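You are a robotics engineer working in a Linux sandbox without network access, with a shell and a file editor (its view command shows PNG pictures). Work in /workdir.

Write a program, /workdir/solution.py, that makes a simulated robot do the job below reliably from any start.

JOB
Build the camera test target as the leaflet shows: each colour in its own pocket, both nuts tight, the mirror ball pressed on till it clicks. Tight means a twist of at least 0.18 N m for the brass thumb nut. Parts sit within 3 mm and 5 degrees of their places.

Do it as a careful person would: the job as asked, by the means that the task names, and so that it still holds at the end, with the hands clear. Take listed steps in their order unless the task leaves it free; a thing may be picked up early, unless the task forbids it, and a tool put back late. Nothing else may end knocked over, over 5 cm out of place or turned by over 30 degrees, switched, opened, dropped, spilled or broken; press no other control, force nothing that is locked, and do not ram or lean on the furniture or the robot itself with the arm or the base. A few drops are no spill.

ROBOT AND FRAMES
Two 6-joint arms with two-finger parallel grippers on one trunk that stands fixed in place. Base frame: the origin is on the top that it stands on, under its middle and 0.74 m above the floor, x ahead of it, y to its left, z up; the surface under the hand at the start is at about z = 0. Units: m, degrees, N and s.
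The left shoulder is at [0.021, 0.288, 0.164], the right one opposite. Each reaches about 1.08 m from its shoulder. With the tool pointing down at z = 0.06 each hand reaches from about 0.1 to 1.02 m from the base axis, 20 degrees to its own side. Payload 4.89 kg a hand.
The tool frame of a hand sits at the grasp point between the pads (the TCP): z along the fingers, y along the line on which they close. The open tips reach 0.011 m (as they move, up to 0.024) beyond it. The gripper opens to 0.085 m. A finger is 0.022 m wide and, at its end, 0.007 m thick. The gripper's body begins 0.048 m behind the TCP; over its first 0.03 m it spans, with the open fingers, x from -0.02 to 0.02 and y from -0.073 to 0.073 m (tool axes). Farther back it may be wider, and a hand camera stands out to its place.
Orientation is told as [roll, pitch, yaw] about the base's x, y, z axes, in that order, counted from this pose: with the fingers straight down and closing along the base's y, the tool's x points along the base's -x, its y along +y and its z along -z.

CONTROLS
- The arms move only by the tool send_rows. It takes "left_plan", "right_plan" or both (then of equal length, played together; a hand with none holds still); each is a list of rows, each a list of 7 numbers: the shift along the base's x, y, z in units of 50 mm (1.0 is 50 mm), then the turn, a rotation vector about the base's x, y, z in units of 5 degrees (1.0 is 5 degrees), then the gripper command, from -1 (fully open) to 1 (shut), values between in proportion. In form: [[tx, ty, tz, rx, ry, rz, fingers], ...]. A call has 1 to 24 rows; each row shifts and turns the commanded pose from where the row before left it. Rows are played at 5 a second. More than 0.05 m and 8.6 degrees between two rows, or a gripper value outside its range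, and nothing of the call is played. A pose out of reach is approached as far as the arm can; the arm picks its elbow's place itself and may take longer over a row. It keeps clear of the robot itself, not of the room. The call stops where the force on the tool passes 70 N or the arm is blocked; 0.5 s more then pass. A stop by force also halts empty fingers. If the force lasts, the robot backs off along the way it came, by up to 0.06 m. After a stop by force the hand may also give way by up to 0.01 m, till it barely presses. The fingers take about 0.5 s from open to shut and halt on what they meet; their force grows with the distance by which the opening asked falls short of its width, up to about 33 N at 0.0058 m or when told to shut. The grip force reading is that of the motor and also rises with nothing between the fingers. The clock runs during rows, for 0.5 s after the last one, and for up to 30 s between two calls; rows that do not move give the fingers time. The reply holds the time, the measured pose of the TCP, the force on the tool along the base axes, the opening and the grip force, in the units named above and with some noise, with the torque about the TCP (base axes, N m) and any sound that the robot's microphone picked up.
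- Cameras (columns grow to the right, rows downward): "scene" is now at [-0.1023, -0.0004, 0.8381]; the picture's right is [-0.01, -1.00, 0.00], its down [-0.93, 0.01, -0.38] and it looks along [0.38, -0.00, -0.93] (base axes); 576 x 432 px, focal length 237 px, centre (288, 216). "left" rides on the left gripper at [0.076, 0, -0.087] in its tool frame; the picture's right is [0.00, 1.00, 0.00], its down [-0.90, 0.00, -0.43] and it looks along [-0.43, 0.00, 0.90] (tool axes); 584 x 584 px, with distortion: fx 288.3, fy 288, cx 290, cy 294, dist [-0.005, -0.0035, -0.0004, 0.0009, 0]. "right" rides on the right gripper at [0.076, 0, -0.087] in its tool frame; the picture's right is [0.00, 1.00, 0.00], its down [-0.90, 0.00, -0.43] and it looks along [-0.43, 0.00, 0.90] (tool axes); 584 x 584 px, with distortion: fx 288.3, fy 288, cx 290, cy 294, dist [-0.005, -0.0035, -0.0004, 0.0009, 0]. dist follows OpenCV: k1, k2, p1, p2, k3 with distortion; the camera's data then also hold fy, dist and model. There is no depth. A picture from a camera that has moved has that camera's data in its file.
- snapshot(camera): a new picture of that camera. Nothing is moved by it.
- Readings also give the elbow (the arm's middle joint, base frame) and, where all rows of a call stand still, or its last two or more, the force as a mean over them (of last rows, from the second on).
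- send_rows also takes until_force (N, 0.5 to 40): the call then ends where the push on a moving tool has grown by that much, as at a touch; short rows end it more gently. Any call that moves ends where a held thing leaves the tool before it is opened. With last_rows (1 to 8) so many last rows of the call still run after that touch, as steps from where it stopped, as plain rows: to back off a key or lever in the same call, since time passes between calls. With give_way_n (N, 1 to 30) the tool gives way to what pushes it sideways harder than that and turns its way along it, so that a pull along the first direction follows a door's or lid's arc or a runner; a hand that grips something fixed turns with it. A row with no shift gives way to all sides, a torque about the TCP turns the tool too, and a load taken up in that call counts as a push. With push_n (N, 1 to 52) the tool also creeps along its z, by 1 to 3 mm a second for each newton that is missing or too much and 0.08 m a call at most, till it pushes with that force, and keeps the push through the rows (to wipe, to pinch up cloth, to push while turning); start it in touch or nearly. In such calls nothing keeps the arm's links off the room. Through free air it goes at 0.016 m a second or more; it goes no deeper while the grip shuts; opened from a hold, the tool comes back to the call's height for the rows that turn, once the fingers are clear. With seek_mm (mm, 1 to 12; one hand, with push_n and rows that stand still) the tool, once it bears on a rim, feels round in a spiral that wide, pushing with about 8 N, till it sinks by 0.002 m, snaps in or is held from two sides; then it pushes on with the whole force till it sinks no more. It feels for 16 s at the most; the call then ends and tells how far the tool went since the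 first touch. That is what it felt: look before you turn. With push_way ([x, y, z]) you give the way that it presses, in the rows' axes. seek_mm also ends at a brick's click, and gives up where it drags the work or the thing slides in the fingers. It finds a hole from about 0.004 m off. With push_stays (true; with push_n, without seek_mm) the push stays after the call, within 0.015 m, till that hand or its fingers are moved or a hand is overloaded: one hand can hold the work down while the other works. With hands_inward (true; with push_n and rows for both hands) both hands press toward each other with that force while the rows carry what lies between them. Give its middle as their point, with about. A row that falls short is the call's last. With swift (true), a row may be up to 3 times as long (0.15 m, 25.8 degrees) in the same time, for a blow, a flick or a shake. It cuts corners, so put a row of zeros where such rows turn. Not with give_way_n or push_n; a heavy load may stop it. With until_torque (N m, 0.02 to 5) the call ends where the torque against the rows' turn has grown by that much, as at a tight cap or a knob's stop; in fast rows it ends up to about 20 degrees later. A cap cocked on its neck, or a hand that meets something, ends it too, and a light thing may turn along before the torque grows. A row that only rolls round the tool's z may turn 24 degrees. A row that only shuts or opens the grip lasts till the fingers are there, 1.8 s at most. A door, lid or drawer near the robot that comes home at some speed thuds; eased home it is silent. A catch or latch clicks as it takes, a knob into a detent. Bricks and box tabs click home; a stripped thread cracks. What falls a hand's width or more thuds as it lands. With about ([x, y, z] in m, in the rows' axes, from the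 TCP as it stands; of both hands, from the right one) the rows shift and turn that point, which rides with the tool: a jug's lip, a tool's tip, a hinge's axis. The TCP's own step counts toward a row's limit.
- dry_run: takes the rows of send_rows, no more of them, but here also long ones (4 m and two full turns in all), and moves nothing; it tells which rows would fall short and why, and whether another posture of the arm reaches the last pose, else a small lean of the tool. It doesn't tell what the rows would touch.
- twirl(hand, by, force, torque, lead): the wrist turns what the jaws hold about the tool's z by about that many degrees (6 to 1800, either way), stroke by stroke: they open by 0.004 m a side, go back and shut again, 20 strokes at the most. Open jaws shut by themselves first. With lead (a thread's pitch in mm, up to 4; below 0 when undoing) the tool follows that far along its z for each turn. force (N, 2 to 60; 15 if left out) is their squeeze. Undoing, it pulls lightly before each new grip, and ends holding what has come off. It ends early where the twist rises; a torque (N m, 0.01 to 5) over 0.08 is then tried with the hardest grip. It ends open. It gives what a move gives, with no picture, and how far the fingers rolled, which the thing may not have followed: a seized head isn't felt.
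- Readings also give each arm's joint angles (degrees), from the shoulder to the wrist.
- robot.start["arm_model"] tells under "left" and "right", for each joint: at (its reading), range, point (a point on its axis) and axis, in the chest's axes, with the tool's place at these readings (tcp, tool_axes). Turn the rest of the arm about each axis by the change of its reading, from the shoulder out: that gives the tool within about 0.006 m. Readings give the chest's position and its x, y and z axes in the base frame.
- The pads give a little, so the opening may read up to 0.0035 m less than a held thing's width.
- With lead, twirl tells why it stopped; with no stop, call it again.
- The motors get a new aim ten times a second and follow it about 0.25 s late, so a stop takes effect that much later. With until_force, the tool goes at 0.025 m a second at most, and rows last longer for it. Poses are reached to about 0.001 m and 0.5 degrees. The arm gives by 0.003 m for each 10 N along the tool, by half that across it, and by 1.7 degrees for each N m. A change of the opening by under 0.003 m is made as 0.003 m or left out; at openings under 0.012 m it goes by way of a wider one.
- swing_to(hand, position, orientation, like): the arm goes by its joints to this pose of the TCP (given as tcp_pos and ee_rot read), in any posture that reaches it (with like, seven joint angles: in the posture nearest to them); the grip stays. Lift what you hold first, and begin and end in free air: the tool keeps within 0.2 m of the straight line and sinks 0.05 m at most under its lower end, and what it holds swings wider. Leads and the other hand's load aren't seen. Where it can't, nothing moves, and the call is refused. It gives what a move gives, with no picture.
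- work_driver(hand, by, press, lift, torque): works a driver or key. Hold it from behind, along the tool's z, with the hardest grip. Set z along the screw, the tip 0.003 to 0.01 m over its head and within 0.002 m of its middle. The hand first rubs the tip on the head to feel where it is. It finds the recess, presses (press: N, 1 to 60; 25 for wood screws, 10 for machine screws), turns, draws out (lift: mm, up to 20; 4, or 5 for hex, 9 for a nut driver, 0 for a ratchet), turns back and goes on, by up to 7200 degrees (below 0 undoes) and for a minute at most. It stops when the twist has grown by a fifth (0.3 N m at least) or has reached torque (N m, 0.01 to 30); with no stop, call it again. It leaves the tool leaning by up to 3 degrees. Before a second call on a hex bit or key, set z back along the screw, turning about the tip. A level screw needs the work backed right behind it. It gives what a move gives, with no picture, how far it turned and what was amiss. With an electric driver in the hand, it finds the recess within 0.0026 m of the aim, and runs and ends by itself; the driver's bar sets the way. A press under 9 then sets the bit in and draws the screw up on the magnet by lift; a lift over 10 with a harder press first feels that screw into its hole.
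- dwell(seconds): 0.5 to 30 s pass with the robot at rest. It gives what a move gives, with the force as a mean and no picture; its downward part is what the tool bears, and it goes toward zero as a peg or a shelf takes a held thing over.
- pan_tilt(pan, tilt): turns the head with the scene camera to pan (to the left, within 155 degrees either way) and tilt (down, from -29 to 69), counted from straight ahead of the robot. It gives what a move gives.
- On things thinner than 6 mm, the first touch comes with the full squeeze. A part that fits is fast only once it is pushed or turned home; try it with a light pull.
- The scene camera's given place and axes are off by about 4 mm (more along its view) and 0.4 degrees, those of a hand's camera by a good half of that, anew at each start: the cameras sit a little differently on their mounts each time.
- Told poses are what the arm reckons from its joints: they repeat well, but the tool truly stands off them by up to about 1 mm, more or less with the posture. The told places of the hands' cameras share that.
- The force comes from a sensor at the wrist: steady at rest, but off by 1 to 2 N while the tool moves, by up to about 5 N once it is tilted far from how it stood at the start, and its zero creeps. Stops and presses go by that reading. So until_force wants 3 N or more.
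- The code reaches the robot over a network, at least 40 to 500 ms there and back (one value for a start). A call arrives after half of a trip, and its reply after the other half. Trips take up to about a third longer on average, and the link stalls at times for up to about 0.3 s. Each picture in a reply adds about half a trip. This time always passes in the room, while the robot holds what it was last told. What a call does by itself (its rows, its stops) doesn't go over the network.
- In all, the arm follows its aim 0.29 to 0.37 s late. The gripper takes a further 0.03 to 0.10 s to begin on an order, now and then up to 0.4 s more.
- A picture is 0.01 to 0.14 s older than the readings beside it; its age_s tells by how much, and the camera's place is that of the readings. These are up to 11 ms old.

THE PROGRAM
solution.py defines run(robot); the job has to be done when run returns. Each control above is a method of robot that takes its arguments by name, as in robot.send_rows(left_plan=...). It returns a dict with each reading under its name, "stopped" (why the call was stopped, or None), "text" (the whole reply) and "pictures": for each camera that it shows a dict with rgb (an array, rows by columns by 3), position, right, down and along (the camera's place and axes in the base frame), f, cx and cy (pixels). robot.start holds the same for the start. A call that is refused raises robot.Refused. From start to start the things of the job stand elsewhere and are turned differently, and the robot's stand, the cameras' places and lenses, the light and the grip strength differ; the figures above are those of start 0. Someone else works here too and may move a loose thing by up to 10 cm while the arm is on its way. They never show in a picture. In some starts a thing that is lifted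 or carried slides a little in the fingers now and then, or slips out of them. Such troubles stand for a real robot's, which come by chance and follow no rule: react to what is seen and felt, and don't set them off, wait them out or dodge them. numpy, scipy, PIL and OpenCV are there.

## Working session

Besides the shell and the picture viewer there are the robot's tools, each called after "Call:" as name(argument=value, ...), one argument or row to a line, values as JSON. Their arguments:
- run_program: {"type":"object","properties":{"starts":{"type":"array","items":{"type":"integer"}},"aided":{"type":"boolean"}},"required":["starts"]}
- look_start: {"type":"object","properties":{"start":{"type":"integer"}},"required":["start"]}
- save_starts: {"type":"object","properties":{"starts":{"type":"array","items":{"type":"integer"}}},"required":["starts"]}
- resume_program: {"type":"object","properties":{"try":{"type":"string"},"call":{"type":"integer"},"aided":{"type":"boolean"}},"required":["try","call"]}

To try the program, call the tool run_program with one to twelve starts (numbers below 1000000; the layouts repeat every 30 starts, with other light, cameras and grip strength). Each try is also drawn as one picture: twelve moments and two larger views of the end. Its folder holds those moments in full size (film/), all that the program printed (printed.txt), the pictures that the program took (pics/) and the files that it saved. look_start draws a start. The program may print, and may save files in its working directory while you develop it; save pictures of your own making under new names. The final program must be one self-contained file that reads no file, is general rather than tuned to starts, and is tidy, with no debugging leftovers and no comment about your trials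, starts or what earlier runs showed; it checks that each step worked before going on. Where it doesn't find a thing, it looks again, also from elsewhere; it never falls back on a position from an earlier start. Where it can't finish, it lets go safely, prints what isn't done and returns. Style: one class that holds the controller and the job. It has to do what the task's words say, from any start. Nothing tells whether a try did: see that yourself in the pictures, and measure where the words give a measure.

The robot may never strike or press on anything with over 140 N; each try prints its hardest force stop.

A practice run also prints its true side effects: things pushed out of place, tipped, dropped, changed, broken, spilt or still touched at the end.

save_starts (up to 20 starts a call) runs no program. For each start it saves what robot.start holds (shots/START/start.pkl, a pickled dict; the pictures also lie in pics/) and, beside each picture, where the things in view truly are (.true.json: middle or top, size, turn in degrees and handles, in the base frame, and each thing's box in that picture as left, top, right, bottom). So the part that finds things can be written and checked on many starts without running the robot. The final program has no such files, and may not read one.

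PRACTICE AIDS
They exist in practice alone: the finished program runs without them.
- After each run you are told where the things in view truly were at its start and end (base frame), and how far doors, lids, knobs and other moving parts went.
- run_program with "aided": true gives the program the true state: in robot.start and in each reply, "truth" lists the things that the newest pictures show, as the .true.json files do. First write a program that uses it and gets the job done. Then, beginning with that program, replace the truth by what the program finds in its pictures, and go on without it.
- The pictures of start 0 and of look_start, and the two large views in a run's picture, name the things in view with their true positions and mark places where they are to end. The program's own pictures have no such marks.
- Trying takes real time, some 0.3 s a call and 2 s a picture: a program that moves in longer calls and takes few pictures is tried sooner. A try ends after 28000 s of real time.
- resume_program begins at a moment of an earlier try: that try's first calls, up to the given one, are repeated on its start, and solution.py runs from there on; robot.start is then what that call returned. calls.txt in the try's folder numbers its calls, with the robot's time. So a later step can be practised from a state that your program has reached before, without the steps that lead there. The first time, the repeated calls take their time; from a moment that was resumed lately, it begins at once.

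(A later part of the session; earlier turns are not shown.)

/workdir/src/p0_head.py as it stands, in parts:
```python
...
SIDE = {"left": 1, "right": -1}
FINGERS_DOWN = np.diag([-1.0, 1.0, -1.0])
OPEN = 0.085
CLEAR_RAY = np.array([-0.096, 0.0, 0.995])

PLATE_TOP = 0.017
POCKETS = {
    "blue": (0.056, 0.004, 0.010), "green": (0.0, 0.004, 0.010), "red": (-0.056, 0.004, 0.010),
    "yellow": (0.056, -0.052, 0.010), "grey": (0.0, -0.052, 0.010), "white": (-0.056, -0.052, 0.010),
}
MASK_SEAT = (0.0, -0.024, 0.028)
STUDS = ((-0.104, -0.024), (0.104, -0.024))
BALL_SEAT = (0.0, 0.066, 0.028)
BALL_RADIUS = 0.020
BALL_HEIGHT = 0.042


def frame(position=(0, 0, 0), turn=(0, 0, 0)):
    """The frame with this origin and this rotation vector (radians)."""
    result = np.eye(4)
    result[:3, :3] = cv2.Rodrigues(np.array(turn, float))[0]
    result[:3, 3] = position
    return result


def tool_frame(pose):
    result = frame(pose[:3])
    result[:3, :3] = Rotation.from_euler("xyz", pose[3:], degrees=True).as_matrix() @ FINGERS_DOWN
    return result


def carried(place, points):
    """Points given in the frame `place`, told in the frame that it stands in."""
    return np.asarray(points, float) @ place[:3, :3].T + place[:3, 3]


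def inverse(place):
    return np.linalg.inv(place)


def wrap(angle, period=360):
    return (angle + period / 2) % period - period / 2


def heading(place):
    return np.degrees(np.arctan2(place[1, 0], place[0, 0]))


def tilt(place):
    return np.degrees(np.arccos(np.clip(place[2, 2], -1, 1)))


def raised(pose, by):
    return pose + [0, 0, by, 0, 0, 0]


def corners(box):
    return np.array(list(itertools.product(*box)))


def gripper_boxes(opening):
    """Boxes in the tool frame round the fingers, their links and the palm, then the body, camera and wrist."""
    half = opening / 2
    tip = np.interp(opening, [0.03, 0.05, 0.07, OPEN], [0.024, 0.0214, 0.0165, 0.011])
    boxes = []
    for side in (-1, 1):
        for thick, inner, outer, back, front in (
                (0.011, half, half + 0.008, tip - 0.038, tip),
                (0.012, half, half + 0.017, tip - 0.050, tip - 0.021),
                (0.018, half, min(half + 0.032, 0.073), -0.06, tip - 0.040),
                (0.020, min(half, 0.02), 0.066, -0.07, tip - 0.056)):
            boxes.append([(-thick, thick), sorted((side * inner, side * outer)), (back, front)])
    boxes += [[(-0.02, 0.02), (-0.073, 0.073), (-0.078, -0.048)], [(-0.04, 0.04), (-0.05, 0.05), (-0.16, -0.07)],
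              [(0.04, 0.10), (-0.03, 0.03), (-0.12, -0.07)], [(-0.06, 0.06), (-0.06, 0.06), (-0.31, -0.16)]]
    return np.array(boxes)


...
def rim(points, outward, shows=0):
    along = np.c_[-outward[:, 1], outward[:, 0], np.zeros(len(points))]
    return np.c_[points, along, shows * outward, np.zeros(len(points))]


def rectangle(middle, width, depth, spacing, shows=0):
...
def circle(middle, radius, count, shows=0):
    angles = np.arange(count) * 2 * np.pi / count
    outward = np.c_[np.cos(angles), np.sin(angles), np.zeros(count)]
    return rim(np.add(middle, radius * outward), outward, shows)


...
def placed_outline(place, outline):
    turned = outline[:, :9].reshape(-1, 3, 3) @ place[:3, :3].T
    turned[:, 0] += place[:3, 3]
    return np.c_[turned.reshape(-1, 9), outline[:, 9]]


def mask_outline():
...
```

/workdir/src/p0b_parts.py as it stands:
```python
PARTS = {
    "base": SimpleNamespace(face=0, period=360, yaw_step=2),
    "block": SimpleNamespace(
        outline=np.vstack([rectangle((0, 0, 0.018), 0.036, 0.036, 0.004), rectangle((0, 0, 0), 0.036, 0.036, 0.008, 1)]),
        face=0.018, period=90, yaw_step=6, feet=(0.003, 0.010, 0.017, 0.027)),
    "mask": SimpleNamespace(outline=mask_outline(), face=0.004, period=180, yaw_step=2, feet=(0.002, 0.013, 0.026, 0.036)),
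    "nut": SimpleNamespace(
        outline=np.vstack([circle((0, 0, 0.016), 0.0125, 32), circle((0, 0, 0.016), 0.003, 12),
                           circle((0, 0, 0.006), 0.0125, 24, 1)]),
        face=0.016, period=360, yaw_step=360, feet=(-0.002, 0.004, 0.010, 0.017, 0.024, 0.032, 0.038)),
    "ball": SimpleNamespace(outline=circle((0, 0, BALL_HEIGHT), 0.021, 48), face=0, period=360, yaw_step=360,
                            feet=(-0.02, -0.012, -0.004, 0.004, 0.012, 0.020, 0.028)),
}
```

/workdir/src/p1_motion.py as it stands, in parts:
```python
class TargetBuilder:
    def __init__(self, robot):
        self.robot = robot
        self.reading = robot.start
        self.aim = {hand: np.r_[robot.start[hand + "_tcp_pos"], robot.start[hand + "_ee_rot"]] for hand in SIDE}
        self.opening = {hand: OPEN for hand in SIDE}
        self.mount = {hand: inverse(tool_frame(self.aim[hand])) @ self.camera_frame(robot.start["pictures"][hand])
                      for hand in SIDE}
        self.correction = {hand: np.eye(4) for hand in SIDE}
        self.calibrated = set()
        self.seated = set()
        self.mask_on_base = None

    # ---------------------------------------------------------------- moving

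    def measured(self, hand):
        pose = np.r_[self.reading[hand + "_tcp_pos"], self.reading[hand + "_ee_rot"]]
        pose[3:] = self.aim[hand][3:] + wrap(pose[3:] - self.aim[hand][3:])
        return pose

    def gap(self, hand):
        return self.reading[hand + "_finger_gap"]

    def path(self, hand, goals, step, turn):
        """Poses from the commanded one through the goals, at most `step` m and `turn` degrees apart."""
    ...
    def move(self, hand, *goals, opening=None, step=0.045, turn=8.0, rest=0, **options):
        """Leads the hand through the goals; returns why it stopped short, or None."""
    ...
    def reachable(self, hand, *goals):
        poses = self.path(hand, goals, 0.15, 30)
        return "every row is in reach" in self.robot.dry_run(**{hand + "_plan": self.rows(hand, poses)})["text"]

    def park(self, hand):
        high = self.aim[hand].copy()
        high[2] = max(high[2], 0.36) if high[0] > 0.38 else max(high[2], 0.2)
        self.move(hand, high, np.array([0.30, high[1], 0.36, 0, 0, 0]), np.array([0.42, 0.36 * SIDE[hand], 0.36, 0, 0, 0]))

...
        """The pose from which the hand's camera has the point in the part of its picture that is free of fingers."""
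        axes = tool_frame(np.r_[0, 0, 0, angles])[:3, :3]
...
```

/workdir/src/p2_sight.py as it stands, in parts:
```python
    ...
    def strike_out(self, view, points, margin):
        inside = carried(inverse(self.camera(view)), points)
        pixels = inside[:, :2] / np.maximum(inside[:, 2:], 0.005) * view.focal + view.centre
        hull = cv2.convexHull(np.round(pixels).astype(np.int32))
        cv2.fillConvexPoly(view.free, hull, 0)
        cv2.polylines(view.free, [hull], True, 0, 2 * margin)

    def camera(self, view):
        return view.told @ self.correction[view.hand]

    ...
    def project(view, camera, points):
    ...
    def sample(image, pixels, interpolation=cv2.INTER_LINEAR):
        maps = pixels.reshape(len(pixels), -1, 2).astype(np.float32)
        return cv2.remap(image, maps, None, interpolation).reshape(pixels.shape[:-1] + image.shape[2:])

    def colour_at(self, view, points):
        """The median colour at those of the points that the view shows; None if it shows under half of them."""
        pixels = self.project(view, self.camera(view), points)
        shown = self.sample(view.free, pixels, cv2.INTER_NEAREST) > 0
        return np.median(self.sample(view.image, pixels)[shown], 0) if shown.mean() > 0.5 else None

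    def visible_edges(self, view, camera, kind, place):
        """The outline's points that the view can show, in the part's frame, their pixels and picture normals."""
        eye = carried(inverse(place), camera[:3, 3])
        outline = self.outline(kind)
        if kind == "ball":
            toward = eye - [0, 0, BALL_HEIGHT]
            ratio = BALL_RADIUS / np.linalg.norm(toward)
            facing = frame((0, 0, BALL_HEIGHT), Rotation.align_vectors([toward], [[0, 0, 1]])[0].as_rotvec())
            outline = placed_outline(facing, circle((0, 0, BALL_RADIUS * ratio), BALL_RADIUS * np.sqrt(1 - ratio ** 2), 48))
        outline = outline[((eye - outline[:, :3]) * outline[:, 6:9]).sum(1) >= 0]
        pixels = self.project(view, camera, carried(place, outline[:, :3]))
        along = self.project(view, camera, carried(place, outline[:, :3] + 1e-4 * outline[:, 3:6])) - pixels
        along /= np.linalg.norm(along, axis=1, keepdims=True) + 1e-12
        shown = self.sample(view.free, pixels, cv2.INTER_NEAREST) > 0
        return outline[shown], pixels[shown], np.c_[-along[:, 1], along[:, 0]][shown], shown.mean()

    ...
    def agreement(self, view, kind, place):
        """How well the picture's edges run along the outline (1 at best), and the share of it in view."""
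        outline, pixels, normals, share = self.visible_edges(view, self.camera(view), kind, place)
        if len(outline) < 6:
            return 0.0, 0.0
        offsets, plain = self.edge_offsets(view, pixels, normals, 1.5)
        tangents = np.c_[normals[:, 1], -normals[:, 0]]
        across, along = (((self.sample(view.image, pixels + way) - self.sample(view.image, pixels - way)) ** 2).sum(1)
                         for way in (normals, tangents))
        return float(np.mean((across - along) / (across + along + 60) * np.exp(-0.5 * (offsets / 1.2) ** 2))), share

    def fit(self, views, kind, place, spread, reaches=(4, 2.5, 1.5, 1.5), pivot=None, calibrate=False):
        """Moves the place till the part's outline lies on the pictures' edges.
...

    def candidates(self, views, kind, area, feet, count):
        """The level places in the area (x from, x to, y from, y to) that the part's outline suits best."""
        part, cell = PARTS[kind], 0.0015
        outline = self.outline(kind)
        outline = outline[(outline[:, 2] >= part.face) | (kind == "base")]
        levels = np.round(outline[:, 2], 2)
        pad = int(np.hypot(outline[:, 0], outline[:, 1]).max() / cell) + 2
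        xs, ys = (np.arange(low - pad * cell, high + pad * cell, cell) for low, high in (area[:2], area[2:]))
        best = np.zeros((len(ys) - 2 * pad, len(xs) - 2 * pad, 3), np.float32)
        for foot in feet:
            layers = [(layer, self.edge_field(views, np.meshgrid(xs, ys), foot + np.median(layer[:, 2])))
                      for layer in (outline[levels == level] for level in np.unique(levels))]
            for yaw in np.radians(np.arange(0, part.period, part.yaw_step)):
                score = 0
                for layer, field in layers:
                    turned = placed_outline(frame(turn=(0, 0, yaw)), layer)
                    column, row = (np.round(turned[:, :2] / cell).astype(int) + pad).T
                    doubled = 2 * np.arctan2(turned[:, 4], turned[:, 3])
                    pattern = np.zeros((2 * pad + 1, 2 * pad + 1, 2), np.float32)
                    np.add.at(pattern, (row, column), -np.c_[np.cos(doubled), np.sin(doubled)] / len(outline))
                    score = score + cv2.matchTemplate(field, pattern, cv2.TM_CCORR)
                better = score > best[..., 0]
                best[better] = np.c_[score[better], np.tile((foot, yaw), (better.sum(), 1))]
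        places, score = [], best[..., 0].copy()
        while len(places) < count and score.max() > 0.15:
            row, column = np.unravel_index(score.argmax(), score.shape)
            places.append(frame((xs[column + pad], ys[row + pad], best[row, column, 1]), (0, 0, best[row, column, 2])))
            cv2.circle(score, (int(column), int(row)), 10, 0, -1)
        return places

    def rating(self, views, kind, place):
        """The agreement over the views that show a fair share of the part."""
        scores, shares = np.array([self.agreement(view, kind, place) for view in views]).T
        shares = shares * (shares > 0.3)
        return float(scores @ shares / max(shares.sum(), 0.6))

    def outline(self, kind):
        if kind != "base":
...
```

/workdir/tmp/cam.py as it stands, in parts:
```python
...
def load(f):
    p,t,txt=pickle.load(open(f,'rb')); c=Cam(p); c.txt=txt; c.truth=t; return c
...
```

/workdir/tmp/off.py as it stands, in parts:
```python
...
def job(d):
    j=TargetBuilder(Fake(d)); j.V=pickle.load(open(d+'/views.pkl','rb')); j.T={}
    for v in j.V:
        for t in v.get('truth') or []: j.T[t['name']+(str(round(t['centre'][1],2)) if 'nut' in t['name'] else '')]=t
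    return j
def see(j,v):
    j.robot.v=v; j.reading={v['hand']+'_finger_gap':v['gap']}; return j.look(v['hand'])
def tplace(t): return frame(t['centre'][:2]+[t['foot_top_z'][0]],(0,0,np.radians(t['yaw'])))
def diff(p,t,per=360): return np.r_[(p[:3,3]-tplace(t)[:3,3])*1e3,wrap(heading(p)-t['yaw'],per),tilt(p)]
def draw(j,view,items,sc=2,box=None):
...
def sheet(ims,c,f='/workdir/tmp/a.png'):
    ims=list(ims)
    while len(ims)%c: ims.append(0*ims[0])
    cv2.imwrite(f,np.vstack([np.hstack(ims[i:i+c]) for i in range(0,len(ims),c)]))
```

View /workdir/tmp/a.png

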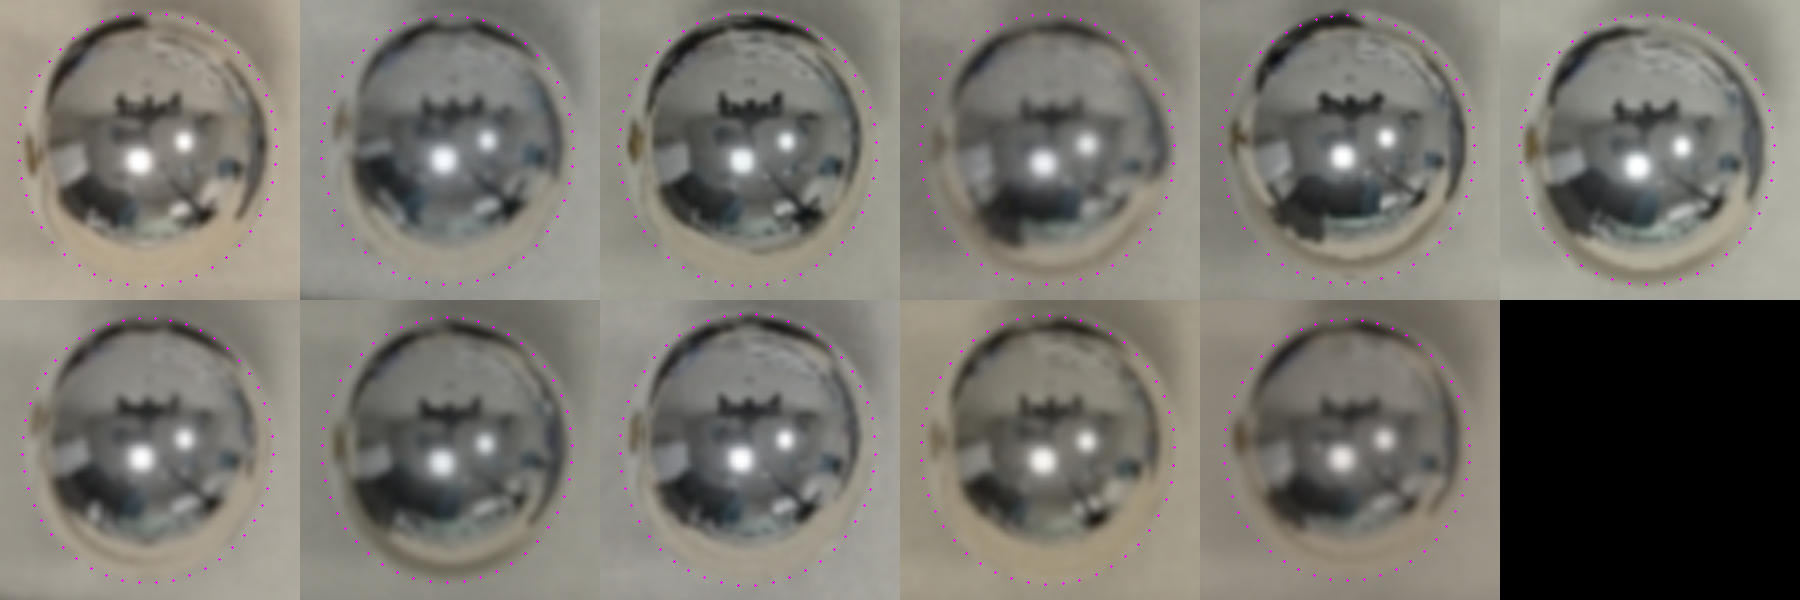

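View /workdir/tmp/b.png

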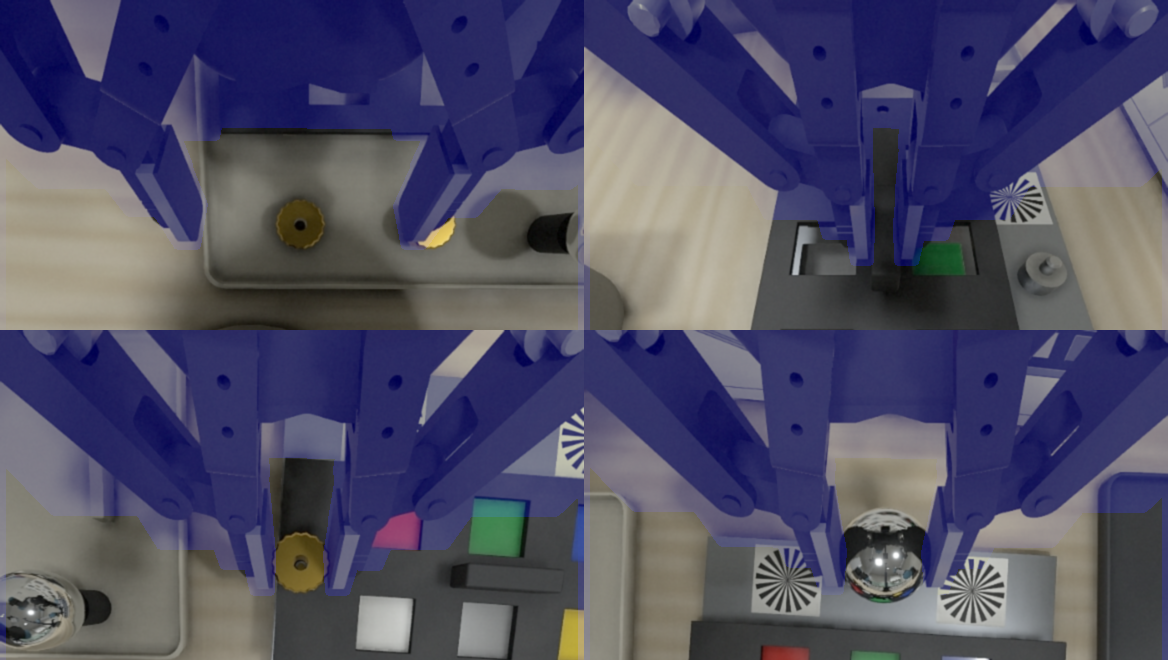

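```bash
cd /workdir; python3 - <<'E'
s=open('src/p0_head.py').read()
s+='''def ball_outline(eye, radii):
    """Rings on the sphere as seen from `eye`, and as much of the stem's outline as the sphere leaves free."""
    toward = eye - [0, 0, BALL_HEIGHT]
    facing = frame((0, 0, BALL_HEIGHT), Rotation.align_vectors([toward], [[0, 0, 1]])[0].as_rotvec())
    ratio = BALL_RADIUS / np.linalg.norm(toward)
    rings = [circle((0, 0, BALL_RADIUS * ratio), radius * np.sqrt(1 - ratio ** 2), 40) for radius in radii]
    stem = [circle((0, 0, 0), STEM_RADIUS, 40, 1)]
    for side in (-1, 1):
        angle = np.arctan2(eye[1], eye[0]) + side * np.arccos(min(STEM_RADIUS / np.hypot(*eye[:2]), 1))
        stem.append([[STEM_RADIUS * np.cos(angle), STEM_RADIUS * np.sin(angle), level, 0, 0, 1, 0, 0, 0, 0]
                     for level in np.arange(0.002, 0.022, 0.0015)])
    stem = np.vstack(stem)
    rays = (eye - stem[:, :3]) / np.linalg.norm(eye - stem[:, :3], axis=1, keepdims=True)
    free = np.linalg.norm(np.cross(toward, rays), axis=1) > BALL_RADIUS + 0.0015
    return np.vstack([placed_outline(facing, np.vstack(rings)), stem[free]])


'''
s=s.replace("BALL_HEIGHT = 0.042\n","BALL_HEIGHT = 0.042\nSTEM_RADIUS = 0.010\nREFLECTION_RINGS = (0.0155, 0.017, 0.0185, 0.020)\n")
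open('src/p0_head.py','w').write(s)
s=open('src/p2_sight.py').read()
a=s.index('        outline = self.outline(kind)\n        if kind == "ball":'); b=s.index('        outline = outline[((eye')
s=s[:a]+'''        outline = ball_outline(eye, rings) if kind == "ball" else self.outline(kind)
'''+s[b:]
s=s.replace("def visible_edges(self, view, camera, kind, place):","def visible_edges(self, view, camera, kind, place, rings=(BALL_RADIUS,)):")
s=s.replace("self.visible_edges(view, self.camera(view), kind, place)","self.visible_edges(view, self.camera(view), kind, place, REFLECTION_RINGS)")
open('src/p2_sight.py','w').write(s)
s=open('src/p0b_parts.py').read()
s=s.replace("outline=circle((0, 0, BALL_HEIGHT), 0.021, 48),","outline=np.vstack([circle((0, 0, BALL_HEIGHT), r, 40) for r in REFLECTION_RINGS]),\n                           ")
open('src/p0b_parts.py','w').write(s)
E
cat > tmp/t10.py <<'E'
exec(open('/workdir/tmp/off.py').read())
C=pickle.load(open('tmp/corr.pkl','rb')); ims=[]
for d in sorted(glob.glob('runs/01[34]_*')):
    j=job(d); j.calibrated={'left','right'}
    for h in SIDE: j.correction[h]=C[d,h]
    S=[see(j,v) for v in j.V if v['hand']=='left' and v['tag']=='survey']
    c=j.candidates(S,'ball',(.08,.48,-.1,.56),PARTS['ball'].feet,6)
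    c=[j.fit(S,'ball',p,[.002,.002,.002,.001,.001,.001],(2,1.5)) for p in c]; r=np.array([j.rating(S,'ball',p) for p in c])
    S=[see(j,v) for v in j.V if v['hand']=='left' and v['tag'] in('mirror ball','window mask','brass thumb nut','cal')]
    p0=tplace(j.T['mirror ball']); p=j.fit(S,'ball',p0,[.004,.004,.004,.001,.001,.001])
    print(r,diff(c[0],j.T['mirror ball'])[:3],diff(p,j.T['mirror ball'])[:3],np.array([j.agreement(v,'ball',p)[0] for v in S]))
    def ang(v):
        e=j.camera(v)[:3,3]-p[:3,3]; return np.hypot(*e[:2])/e[2]*(j.agreement(v,'ball',p)[1]>.9)
    v=max(S,key=ang); ims.append(draw(j,v,[('ball',p)],4,150))
sheet(ims,6)
E
python3 tmp/t10.py
```

```text
[0.34 0.32 0.36 0.21 0.22 0.21] [ -2.62  72.13 -24.72] [ 0.19  0.17 -0.89] [0.92 0.43 0.   0.45 0.   0.18 0.39 0.34]
[0.36 0.21 0.3  0.26 0.17 0.16] [ 0.29 -1.68  7.63] [0.19 0.56 0.37] [0.   0.   0.   0.42 0.   0.   0.35 0.34]
[0.37 0.31 0.31 0.21 0.21 0.24] [-2.54 -0.56  6.72] [-0.58  0.29  0.23] [0.   0.   0.   0.45 0.   0.31 0.41 0.41]
[0.25 0.27 0.22 0.26 0.24 0.18] [  93.61 -392.08   23.87] [-0.57  0.85  0.75] [0.   0.   0.   0.39 0.   0.26 0.39 0.37]
[0.23 0.3  0.21 0.24 0.4  0.27] [ 100.51 -391.67   23.6 ] [ 0.11  0.01 -0.39] [0.96 0.5  0.   0.42 0.   0.   0.38 0.41]
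[0.26 0.4  0.28 0.22 0.21 0.23] [  7.21  69.3  -24.3 ] [-0.51  0.01 -0.41] [0.97 0.   0.   0.38 0.   0.   0.46 0.39]
[0.4  0.26 0.26 0.29 0.24 0.19] [ 1.8  -1.31  6.18] [-0.07 -0.77 -1.12] [0.   0.   0.   0.41 0.   0.   0.35 0.38]
[0.34 0.23 0.27 0.24 0.22 0.19] [-1.73 -1.46  7.49] [ 0.51  0.62 -0.53] [0.68 0.41 0.   0.43 0.   0.43 0.46 0.37]
[0.35 0.29 0.3  0.19 0.22 0.21] [-2.48 -1.96  6.92] [-0.47 -0.91  0.12] [0.   0.43 0.   0.42 0.   0.45 0.36 0.42]
[0.36 0.3  0.31 0.26 0.21 0.23] [ 0.51 -0.11  7.36] [1.12 0.48 0.04] [0.   0.   0.   0.41 0.   0.33 0.33 0.3 ]
[0.23 0.31 0.21 0.19 0.19 0.25] [  4.89  72.56 -23.89] [2.99 0.11 0.26] [0.82 0.41 0.   0.46 0.   0.12 0.3  0.32]
```

View /workdir/tmp/a.png

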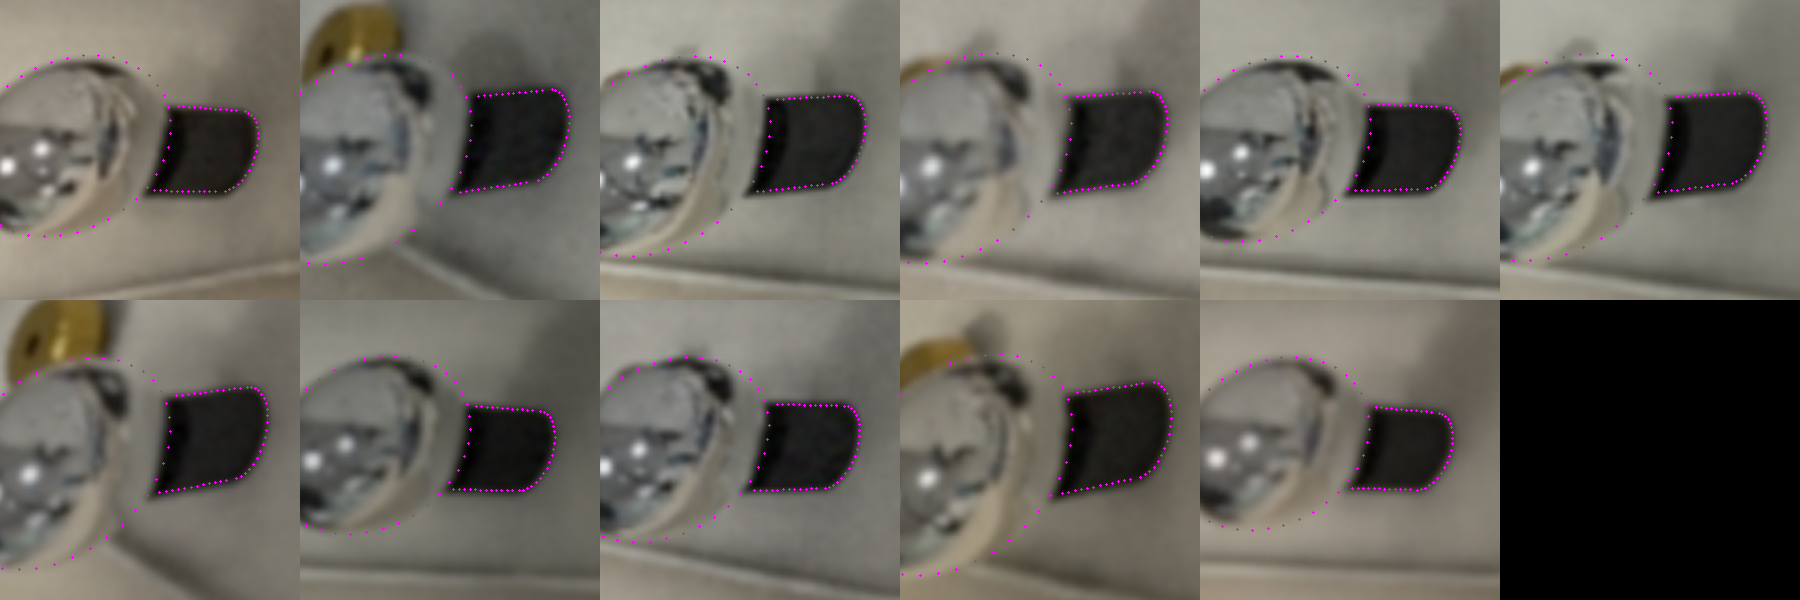

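```bash
cd /workdir; python3 - <<'E'
s=open('src/p0_head.py').read()
s=s.replace("STEM_RADIUS = 0.010\nREFLECTION_RINGS = (0.0155, 0.017, 0.0185, 0.020)\n","STEM_RADIUS = 0.011\n")
s=s.replace("def ball_outline(eye, radii):","def ball_outline(eye):").replace('"""Rings on the sphere as seen from `eye`, and as much of the stem\'s outline as the sphere leaves free."""','"""The sphere\'s outline as seen from `eye`, and as much of the stem\'s as the sphere leaves free."""')
s=s.replace("    rings = [circle((0, 0, BALL_RADIUS * ratio), radius * np.sqrt(1 - ratio ** 2), 40) for radius in radii]\n","    sphere = circle((0, 0, BALL_RADIUS * ratio), BALL_RADIUS * np.sqrt(1 - ratio ** 2), 48)\n").replace("np.vstack(rings)","sphere")
open('src/p0_head.py','w').write(s)
s=open('src/p2_sight.py').read()
s=s.replace("ball_outline(eye, rings)","ball_outline(eye)").replace(", rings=(BALL_RADIUS,)","").replace(", REFLECTION_RINGS","")
s=s.replace('''    def rating(self''','''    def sparkle(self, view, place):
        """How busy the picture is, in both directions, where the middle of the mirror ball would show."""
        camera = self.camera(view)
        grid = np.stack(np.meshgrid(*[np.linspace(-0.012, 0.012, 13)] * 2), -1)
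        points = carried(place, (0, 0, BALL_HEIGHT)) + grid @ camera[:3, :2].T
        patch = np.log(self.sample(view.image, self.project(view, camera, points)) + 20)
        busy = min(np.minimum(np.abs(np.diff(patch.mean(2), axis=axis)), 0.25).mean() for axis in (0, 1))
        return busy, np.ptp(patch, axis=2).mean()

    def rating(self''')
open('src/p2_sight.py','w').write(s)
s=open('src/p0b_parts.py').read()
s=s.replace("outline=np.vstack([circle((0, 0, BALL_HEIGHT), r, 40) for r in REFLECTION_RINGS]),\n                           ","outline=circle((0, 0, BALL_HEIGHT), BALL_RADIUS, 48),")
open('src/p0b_parts.py','w').write(s)
E
cat > tmp/t10.py <<'E'
exec(open('/workdir/tmp/off.py').read())
C=pickle.load(open('tmp/corr.pkl','rb')); ims=[]
for d in sorted(glob.glob('runs/01[34]_*')):
    j=job(d); j.calibrated={'left','right'}
    for h in SIDE: j.correction[h]=C[d,h]
    S=[see(j,v) for v in j.V if v['hand']=='left' and v['tag']=='survey']
    c=j.candidates(S,'ball',(.08,.48,-.1,.56),PARTS['ball'].feet,14)
    c=[j.fit(S,'ball',p,[.004,.004,.004,.001,.001,.001]) for p in c]
    F=np.array([[j.rating(S,'ball',p),*np.mean([j.sparkle(v,p) for v in S],0),np.linalg.norm(diff(p,j.T['mirror ball'])[:2])] for p in c])
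    k=F[:,3].argmin(); o=np.delete(F,k,0); o=o[np.argsort(-o[:,0]*o[:,1])][:3]
    print(k,F[k],diff(c[k],j.T['mirror ball'])[2].round(1),'|',*o)
E
python3 tmp/t10.py
```

```text
0 [0.56 0.1  0.12 0.19] -2.5 | [ 0.26  0.07  0.67 72.32] [  0.24   0.06   0.65 136.11] [  0.28   0.05   0.14 133.73]
0 [0.55 0.1  0.05 0.12] -1.3 | [ 0.29  0.07  0.05 17.91] [ 0.33  0.05  0.5  82.36] [  0.26   0.05   0.04 145.06]
0 [0.53 0.11 0.05 2.05] -2.7 | [ 0.25  0.08  0.57 76.33] [  0.31   0.06   0.59 147.95] [ 0.29  0.05  0.06 67.95]
2 [0.43 0.09 0.05 2.93] -1.6 | [  0.26   0.05   0.07 132.8 ] [ 0.25  0.05  0.07 66.85] [  0.19   0.06   0.07 132.1 ]
1 [0.52 0.1  0.05 1.2 ] -2.9 | [  0.19   0.06   0.64 134.7 ] [ 0.16  0.06  0.51 68.93] [  0.33   0.01   0.08 164.87]
0 [0.64 0.11 0.05 1.79] -2.4 | [ 0.2   0.06  0.56 67.07] [  0.2    0.06   0.6  141.37] [  0.21   0.05   0.06 153.05]
0 [0.52 0.1  0.05 1.96] -3.0 | [ 0.28  0.06  0.59 81.29] [  0.33   0.05   0.08 139.1 ] [  0.21   0.06   0.59 143.95]
0 [0.57 0.09 0.05 1.64] -3.3 | [ 0.22  0.05  0.05 94.36] [  0.19   0.05   0.05 222.51] [  0.24   0.04   0.06 140.25]
0 [0.55 0.11 0.04 2.05] -2.5 | [  0.39   0.05   0.05 135.9 ] [ 0.24  0.07  0.53 75.49] [  0.24   0.07   0.53 144.43]
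0 [0.54 0.1  0.13 0.77] -3.5 | [  0.39   0.05   0.15 153.23] [  0.27   0.07   0.66 147.23] [ 0.27  0.06  0.81 75.06]
0 [0.41 0.09 0.09 1.29] -1.0 | [  0.16   0.08   0.06 144.  ] [  0.15   0.07   0.02 225.8 ] [  0.23   0.05   0.11 134.13]
```

```bash
cd /workdir
cat > tmp/t11.py <<'E'
exec(open('/workdir/tmp/off.py').read())
C=pickle.load(open('tmp/corr.pkl','rb')); A={}
for d in sorted(glob.glob('runs/01[34]_*')):
    j=job(d); j.calibrated={'left','right'}
    for h in SIDE: j.correction[h]=C[d,h]
    for h in SIDE:
        S=[see(j,v) for v in j.V if v['hand']==h and v['tag']=='survey']; K=[see(j,v) for v in j.V if v['hand']==h and v['tag']=='cal']
        b=j.fit(K,'base',tplace(j.T['target base']),[.002,.002,.001,.001,.001,.02])
        pts=carried(b,[(x+i*.0195,.063+k*.0195,.017) for x in(-.062,.062) for i in(-1,1) for k in(-1,1)])
        W=np.array([c for c in (j.colour_at(v,pts) for v in K) if c is not None]); w=np.median(W,0)
        if h=='right': print(d[9:],w,W.mean(1).std().round(1))
        for n,t in j.T.items():
            if (h=='right' and n.endswith('block')) or (h=='left' and 'nut' in n):
                P=carried(tplace(t),circle((0,0,.017),.011 if h=='right' else .008,12)[:,:3])
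                cs=np.array([c for c in (j.colour_at(v,P) for v in S) if c is not None]); A.setdefault(n[:5],[]).append(cs[cs.sum(1).argmin()]/w)
for n,a in A.items(): a=np.array(a); print(n,a.min(0),np.median(a,0),a.max(0))
E
python3 tmp/t11.py; sed -n '/^def run/,$p' runs/008_start0/solution.py | head -40
```

```text
start1 [155.32 150.31 141.46] 8.6
start2 [149.62 151.89 151.68] 4.2
start3 [171.51 165.18 156.61] 20.2
start13 [163.76 158.45 148.22] 10.3
start15 [124.33 132.65 134.84] 3.4
start16 [153.5  148.85 141.48] 8.8
start22 [165.26 174.18 173.37] 12.3
start26 [139.51 137.65 130.14] 3.1
start29 [157.48 156.27 155.64] 12.2
start4 [157.6  152.02 139.28] 10.5
start9 [165.41 165.94 159.42] 8.2
brass [0.3  0.22 0.04] [0.48 0.37 0.11] [0.78 0.6  0.21]
red b [0.65 0.13 0.11] [0.74 0.2  0.19] [0.91 0.31 0.29]
green [0.18 0.56 0.26] [0.21 0.64 0.3 ] [0.24 0.7  0.33]
blue  [0.14 0.23 0.61] [0.22 0.29 0.68] [0.26 0.34 0.76]
white [0.85 0.84 0.83] [0.97 0.97 0.96] [1.1  1.1  1.09]
grey  [0.39 0.39 0.4 ] [0.55 0.55 0.56] [0.6  0.6  0.61]
yello [0.82 0.67 0.1 ] [0.92 0.77 0.12] [1.07 0.9  0.16]
def run(robot):
    h=H(robot); by=np.degrees(-1.63131)
    h.move('left',[0.40,0.33,0.33])
    h.move('right',[0.33,-0.2,0.2]); a='right'
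    R=ori(0,0,by+90)
    h.move(a,PL(0.1,0.02,0.1),R); st(h,a,'arrive')
    for i in range(3):
        h.move(a,PL(0.1,0.02,0.1),R,still=1); st(h,a,'corr')
    print(PL(0.1,0.02,0.1),by+90)
    for g in (0.07,0.05,0.036,0.026,0.012,0):
        h.move(a,g=G(g)); st(h,a,f'gap{g}'); h.snap(a,f'gap{int(g*1000)}')
    h.move(a,PL(0.1,0.02,0.05),R)
    h.move(a,PL(0.1,0.02,0.03),R,step=0.002,until_force=4); st(h,a,'touch')
    h.call('dwell',seconds=0.5); st(h,a,'dwell')
    h.move(a,still=2); st(h,a,'still')
    h.move(a,PL(0.1,0.02,0.1),R,g=G(0.05)); st(h,a,'up')
    for name,p,yaw,lean,u,v in (('red',[.225,-.289],2,30,-.056,.004),('green',[.311,-.347],-1,0,0,.004),('blue',[.233,-.194],-1,0,.056,.004),('white',[.318,-.258],-29,0,-.056,-.052),('grey',[.231,-.346],-1,35,0,-.052),('yellow',[.313,-.195],-1,0,.056,-.052)):
        R=ori(0,lean,yaw); back=-R[:,2]; low=0.0236*np.cos(np.radians(lean))+0.009*np.sin(np.radians(lean))
        tip=np.array(p+[0.013+low])+R@[0,0,0.0]; tip[:2]+=back[:2]*0.016
        h.move(a,tip+[0,0,0.06],R,g=G(0.05)); st(h,a,name+' over')
        h.move(a,tip,R,until_force=5); st(h,a,'down')
        h.move(a,g=1); st(h,a,'grip')
        h.move(a,tip+[0,0,0.06],R); st(h,a,'lift'); h.snap(a,name+'_held')
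        R2=ori(0,lean,by+90); off=Rot.from_euler('z',by+90-yaw,degrees=True).apply(tip-np.array(p+[0.004]))
        h.move(a,PL(u,v,0.06)+off,R2)
        h.move(a,PL(u,v,0.03)+off,R2,still=1); st(h,a,'hover'); h.snap(a,name+'_hover'); print('   want',(PL(u,v,0.009)+off).round(4))
        h.move(a,PL(u,v,0.004)+off,R2,until_force=5); st(h,a,'insert')
        h.move(a,g=G(0.043)); st(h,a,'open')
        h.move(a,PL(u,v,0.07)+off,R2); tr(h,a,name)
```

```bash
cd /workdir; cat > src/p0b_parts.py <<'E'
# face: height of the edges that are searched for; period: turn after which the part looks the same;
# feet: heights at which it may lie; plain: the least rating of a real one; width, approach, release: openings;
# hold: where the tool's axis crosses the part's; floor: the fingertips' height over the foot;
# leans: the tool's leans about the closing line, best first; radius: the part's reach round its axis;
# lead: how far above its seat the part first meets the base; play: how far above its seat it counts as home.
PARTS = {
    "base": SimpleNamespace(face=0, period=360, yaw_step=2, feet=(0,), plain=0.55),
    "block": SimpleNamespace(
        outline=np.vstack([rectangle((0, 0, 0.018), 0.036, 0.036, 0.004), rectangle((0, 0, 0), 0.036, 0.036, 0.008, 1)]),
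        face=0.018, period=90, yaw_step=6, feet=(0.003, 0.010, 0.017, 0.027), plain=0.5,
        width=0.036, approach=0.050, release=0.043, hold=0.015, floor=0.009, leans=(0, 10, 20, 28, 35, -15, -25),
        radius=0.026, lead=0.007, play=0.003),
    "mask": SimpleNamespace(
        outline=mask_outline(), face=0.004, period=180, yaw_step=2, feet=(0.002, 0.013, 0.026, 0.036), plain=0.55,
        width=0.012, approach=0.030, release=0.026, hold=0.013, floor=0.007, leans=(0, 10, -10, 20, -20, 30, -30),
        radius=0.13, lead=0.013, play=0.004),
    "nut": SimpleNamespace(
        outline=np.vstack([circle((0, 0, 0.016), 0.0125, 32), circle((0, 0, 0.016), 0.003, 12),
                           circle((0, 0, 0.006), 0.0125, 24, 1)]),
        face=0.016, period=0, yaw_step=1, feet=(-0.002, 0.004, 0.010, 0.017, 0.024, 0.032, 0.038), plain=0.45,
        width=0.025, approach=0.040, release=0.034, hold=0.011, floor=0.004, leans=(25, 30, 35, 15, 0, -15),
        radius=0.013, lead=0.003, play=0.0015),
    "ball": SimpleNamespace(
        outline=circle((0, 0, BALL_HEIGHT), BALL_RADIUS, 48),
        face=0, period=0, yaw_step=1, feet=(-0.02, -0.012, -0.004, 0.004, 0.012, 0.020, 0.028), plain=0.27,
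        width=0.039, approach=0.060, release=0.055, hold=BALL_HEIGHT, floor=0.026, leans=(0, -10, 10, 20, 28, 35),
        radius=0.02, lead=0.009, play=0.002),
}


def kind_of(name):
    return name.split()[-1]


def facing(place, yaw, period):
    """The same place, told with the one of its like sides in front that is nearest to `yaw`."""
    turn = yaw - heading(place)
    return place @ frame(turn=(0, 0, np.radians(turn - wrap(turn, period) if period else turn)))


def levelled(place):
    return frame(place[:3, 3], (0, 0, np.radians(heading(place))))


def pose_of(tool, near):
    """The hand's pose for a tool frame, its angles unwound to lie nearest to those of the pose `near`."""
    angles = Rotation.from_matrix(tool[:3, :3] @ FINGERS_DOWN).as_euler("xyz", degrees=True)
    return np.r_[tool[:3, 3], near[3:] + wrap(angles - near[3:])]


def fingertip_reach(opening):
    return np.interp(opening, [0.03, 0.05, 0.07, OPEN], [0.024, 0.0214, 0.0165, 0.011])


def grip_pose(kind, place, yaw, lean):
    """The pose in which the hand holds a part that stands at this place."""
    part, angle = PARTS[kind], np.radians(lean)
    height = part.floor + fingertip_reach(part.width) * np.cos(angle) + 0.009 * abs(np.sin(angle))
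    out = (height - part.hold) * np.tan(angle)
    x, y, _ = carried(place, (0, 0, part.hold))
    return np.array([x + out * np.cos(np.radians(yaw)), y + out * np.sin(np.radians(yaw)), place[2, 3] + height, 0, lean, yaw])


E
python3 - <<'E'
s=open('src/p0_head.py').read()
s=s.replace("tip = np.interp(opening, [0.03, 0.05, 0.07, OPEN], [0.024, 0.0214, 0.0165, 0.011])","tip = fingertip_reach(opening)")
s=s.replace('''    "blue": (0.056, 0.004, 0.010), "green": (0.0, 0.004, 0.010), "red": (-0.056, 0.004, 0.010),
    "yellow": (0.056, -0.052, 0.010), "grey": (0.0, -0.052, 0.010), "white": (-0.056, -0.052, 0.010),
}
MASK_SEAT = (0.0, -0.024, 0.028)
STUDS = ((-0.104, -0.024), (0.104, -0.024))
BALL_SEAT = (0.0, 0.066, 0.028)
''','''    "blue block": (0.056, 0.004, 0.010), "green block": (0.0, 0.004, 0.010), "red block": (-0.056, 0.004, 0.010),
    "yellow block": (0.056, -0.052, 0.010), "grey block": (0.0, -0.052, 0.010), "white block": (-0.056, -0.052, 0.010),
}
STUDS = {"first nut": (-0.104, -0.024, 0.038), "second nut": (0.104, -0.024, 0.038)}
SEATS = {**POCKETS, "mask": (0.0, -0.024, 0.028), **STUDS, "ball": (0.0, 0.066, 0.028)}
COLOURS = {  # red, green and blue, as shares of the star labels' white
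    "blue block": (0.21, 0.28, 0.68), "green block": (0.21, 0.64, 0.30), "red block": (0.74, 0.19, 0.18),
    "yellow block": (0.92, 0.77, 0.12), "grey block": (0.52, 0.52, 0.53), "white block": (0.97, 0.97, 0.96),
}
''')
s=s.replace("CLEAR_RAY =","YAW_RANGE = {\"left\": (-165, 95), \"right\": (-95, 165)}\nARM_AXIS = {\"left\": (0.06, 0.42), \"right\": (0.06, -0.42)}\nCLEAR_RAY =")
open('src/p0_head.py','w').write(s)
s=open('src/p2_sight.py').read()
s=s.replace("np.arange(0, part.period, part.yaw_step)","np.arange(0, part.period or 1, part.yaw_step)")
s=s.replace("def candidates(self, views, kind, area, feet, count):","def candidates(self, views, kind, area, count):").replace("for foot in feet:","for foot in part.feet:")
s=s.replace('''        busy = min(np.minimum(np.abs(np.diff(patch.mean(2), axis=axis)), 0.25).mean() for axis in (0, 1))
        return busy, np.ptp(patch, axis=2).mean()
''','''        busy = min(np.minimum(np.abs(np.diff(patch.mean(2), axis=axis)), 0.25).mean() for axis in (0, 1))
        return min(busy / 0.1, 1.0)
''')
s=s.replace('''        shares = shares * (shares > 0.3)
''','''        shares = shares * (shares > 0.3)
        if kind == "ball":
            scores = scores * [self.sparkle(view, place) for view in views]
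''')
s=s.replace("/ max(shares.sum(), 0.6))","/ max(shares.sum(), 0.3))")
open('src/p2_sight.py','w').write(s)
s=open('src/p1_motion.py').read()
a=s.index("    def park(")
s=s[:a]
s=s.replace('''        self.mask_on_base = None
''','''        self.mask_on_base = None
        self.white = {}
        self.base = None
        self.places = {}
        self.homes = {}
        self.rear = 0.385
        self.working = None
        self.held = None
''').replace("poses = self.path(hand, goals, 0.15, 30)","poses = self.path(hand, goals, 0.25, 45)")
s+='''    def view_pose(self, hand, point, angles, distance):
        """The pose from which the hand's camera has the point in the part of its picture that is free of fingers."""
        axes = tool_frame(np.r_[0, 0, 0, angles])[:3, :3]
        return np.r_[point - axes @ (self.mount[hand][:3, 3] + distance * CLEAR_RAY), angles]

    def obstacles(self, but=None):
        """Points on the base and on the parts, as far as they are known."""
        clouds = [np.empty((0, 3))]
        places = dict(self.places)
        if self.base is not None:
            places.update({name: self.base @ frame(SEATS[name]) for name in self.seated})
            pins = [circle((*SEATS[name][:2], level), radius, 8) for name in (*STUDS, "ball")
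                    for level, radius in ((0.028, 0.009), (0.041, 0.003))]
            clouds.append(carried(self.base, np.vstack(pins + [rectangle((0, 0, PLATE_TOP), 0.236, 0.18, 0.008)])[:, :3]))
        for name, place in places.items():
            if name != but:
                kind = kind_of(name)
                tops = {"mask": [rectangle((0, 0, 0.02), 0.046, 0.012, 0.005)], "ball": [circle((0, 0, 0.06), 0.01, 8)]}
                clouds.append(carried(place, np.vstack([PARTS[kind].outline] + tops.get(kind, []))[:, :3]))
        return np.vstack(clouds)

    def rear_risk(self, pose, opening):
        """How far (mm) the hand or its load reaches into the room that the leaflet and the tub may take up."""
        points = np.vstack([corners(box) for box in gripper_boxes(opening)])
        if self.held is not None:
            points = np.vstack([points, carried(self.held.place, PARTS[self.held.kind].outline[::8, :3])])
        x, y, z = carried(tool_frame(pose), points).T
        leaflet = np.minimum.reduce([x - self.rear - 0.5 * z, 0.29 - z, 0.34 - np.abs(y)])
        tub = np.minimum.reduce([x - max(self.rear, 0.40), 0.10 - z, -0.16 - y])
        return 1000 * max(leaflet.max(), tub.max(), 0)

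    def crowding(self, pose, opening, cloud):
        """How much (mm) the hand lacks of a safe distance from the points on its way down to the pose."""
        boxes = gripper_boxes(opening)
        cloud = cloud[np.linalg.norm(cloud[:, :2] - pose[:2], axis=1) < 0.16]
        points = np.vstack([carried(inverse(tool_frame(raised(pose, up))), cloud) for up in (0, 0.012, 0.03)])[:, None]
        outside = np.maximum(boxes[:, :, 0] - points, points - boxes[:, :, 1])
        distance = np.linalg.norm(np.maximum(outside, 0), axis=2) + np.minimum(outside.max(2), 0)
        return 1000 * max(0.005 - distance.min(initial=1), 0)

    def strain(self, hand, pose):
        """How much (mm) the wrist lacks of the distance that it needs from the arm's own foot."""
        wrist = carried(tool_frame(pose), (0, 0, -0.242))
        return 1000 * max(0.265 - np.linalg.norm(wrist[:2] - ARM_AXIS[hand]), 0)

    def route(self, hand, goal, level):
        """Waypoints up to the level, across and down to the goal; by a bend toward the robot if that is safer."""
        start = self.aim[hand]
        high = max(level, start[2], goal[2])
        first, last = raised(start, high - start[2]), raised(goal, high - goal[2])
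        routes = [[first, last, goal]]
        for x, up in ((0.28, 0.0), (0.22, 0.0), (0.28, 0.06), (0.34, 0.0)):
            middle = np.r_[x, np.clip((start[1] + goal[1]) / 2, -0.2, 0.2), high + up]
            routes.append([first, np.r_[middle, start[3:]], np.r_[middle, 0, 0, (start[5] + goal[5]) / 2],
                           np.r_[middle, goal[3:]], last, goal])
        risks = [round(max(self.rear_risk(pose, self.opening[hand]) for pose in self.path(hand, way, 0.05, 15)) / 5)
                 for way in routes]
        for k in np.argsort(risks, kind="stable"):
            if self.reachable(hand, *routes[k]):
                return routes[k]
        return None

    def travel(self, hand, goal, level=0.12, opening=None):
        """Brings the hand to rest at the goal, with the other one out of the way."""
        self.work_with(hand)
        way = self.route(hand, goal, level)
        if way is None:
            raise RuntimeError("no way leads there")
        stopped = self.move(hand, *way, opening=opening, rest=3)
        if stopped:
            raise RuntimeError(f"the hand stopped on its way ({stopped})")

    def park(self, hand):
        goal = np.array([0.42, 0.36 * SIDE[hand], 0.37, 0, 0, 0])
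        self.move(hand, *(self.route(hand, goal, 0.37) or [raised(self.aim[hand], 0.1), goal]))

    def work_with(self, hand):
        if self.working not in (None, hand):
            self.park(self.working)
        self.working = hand

'''
open('src/p1_motion.py','w').write(s)
E
cat > src/p3_find.py <<'E'
    # ---------------------------------------------------------------- finding

    def look_at(self, hand, point, choices, distance):
        """A picture of the point, with the first of the hand's orientations that is safe and in reach."""
        self.work_with(hand)
        poses = [self.view_pose(hand, point, angles, distance) for angles in choices]
        for pose in sorted(poses, key=lambda pose: round(self.rear_risk(pose, OPEN) / 5 + self.strain(hand, pose) / 20)):
            if self.route(hand, pose, 0.12) is not None:
                self.travel(hand, pose)
                return self.look(hand)
        raise RuntimeError("no place to look from")

    def look_down(self, hand, point, yaw, distance=0.22):
        choices = [(0, lean, turn) for lean in (0, 10, 20, 30) for turn in (yaw, 0, -45 * SIDE[hand], -90 * SIDE[hand])]
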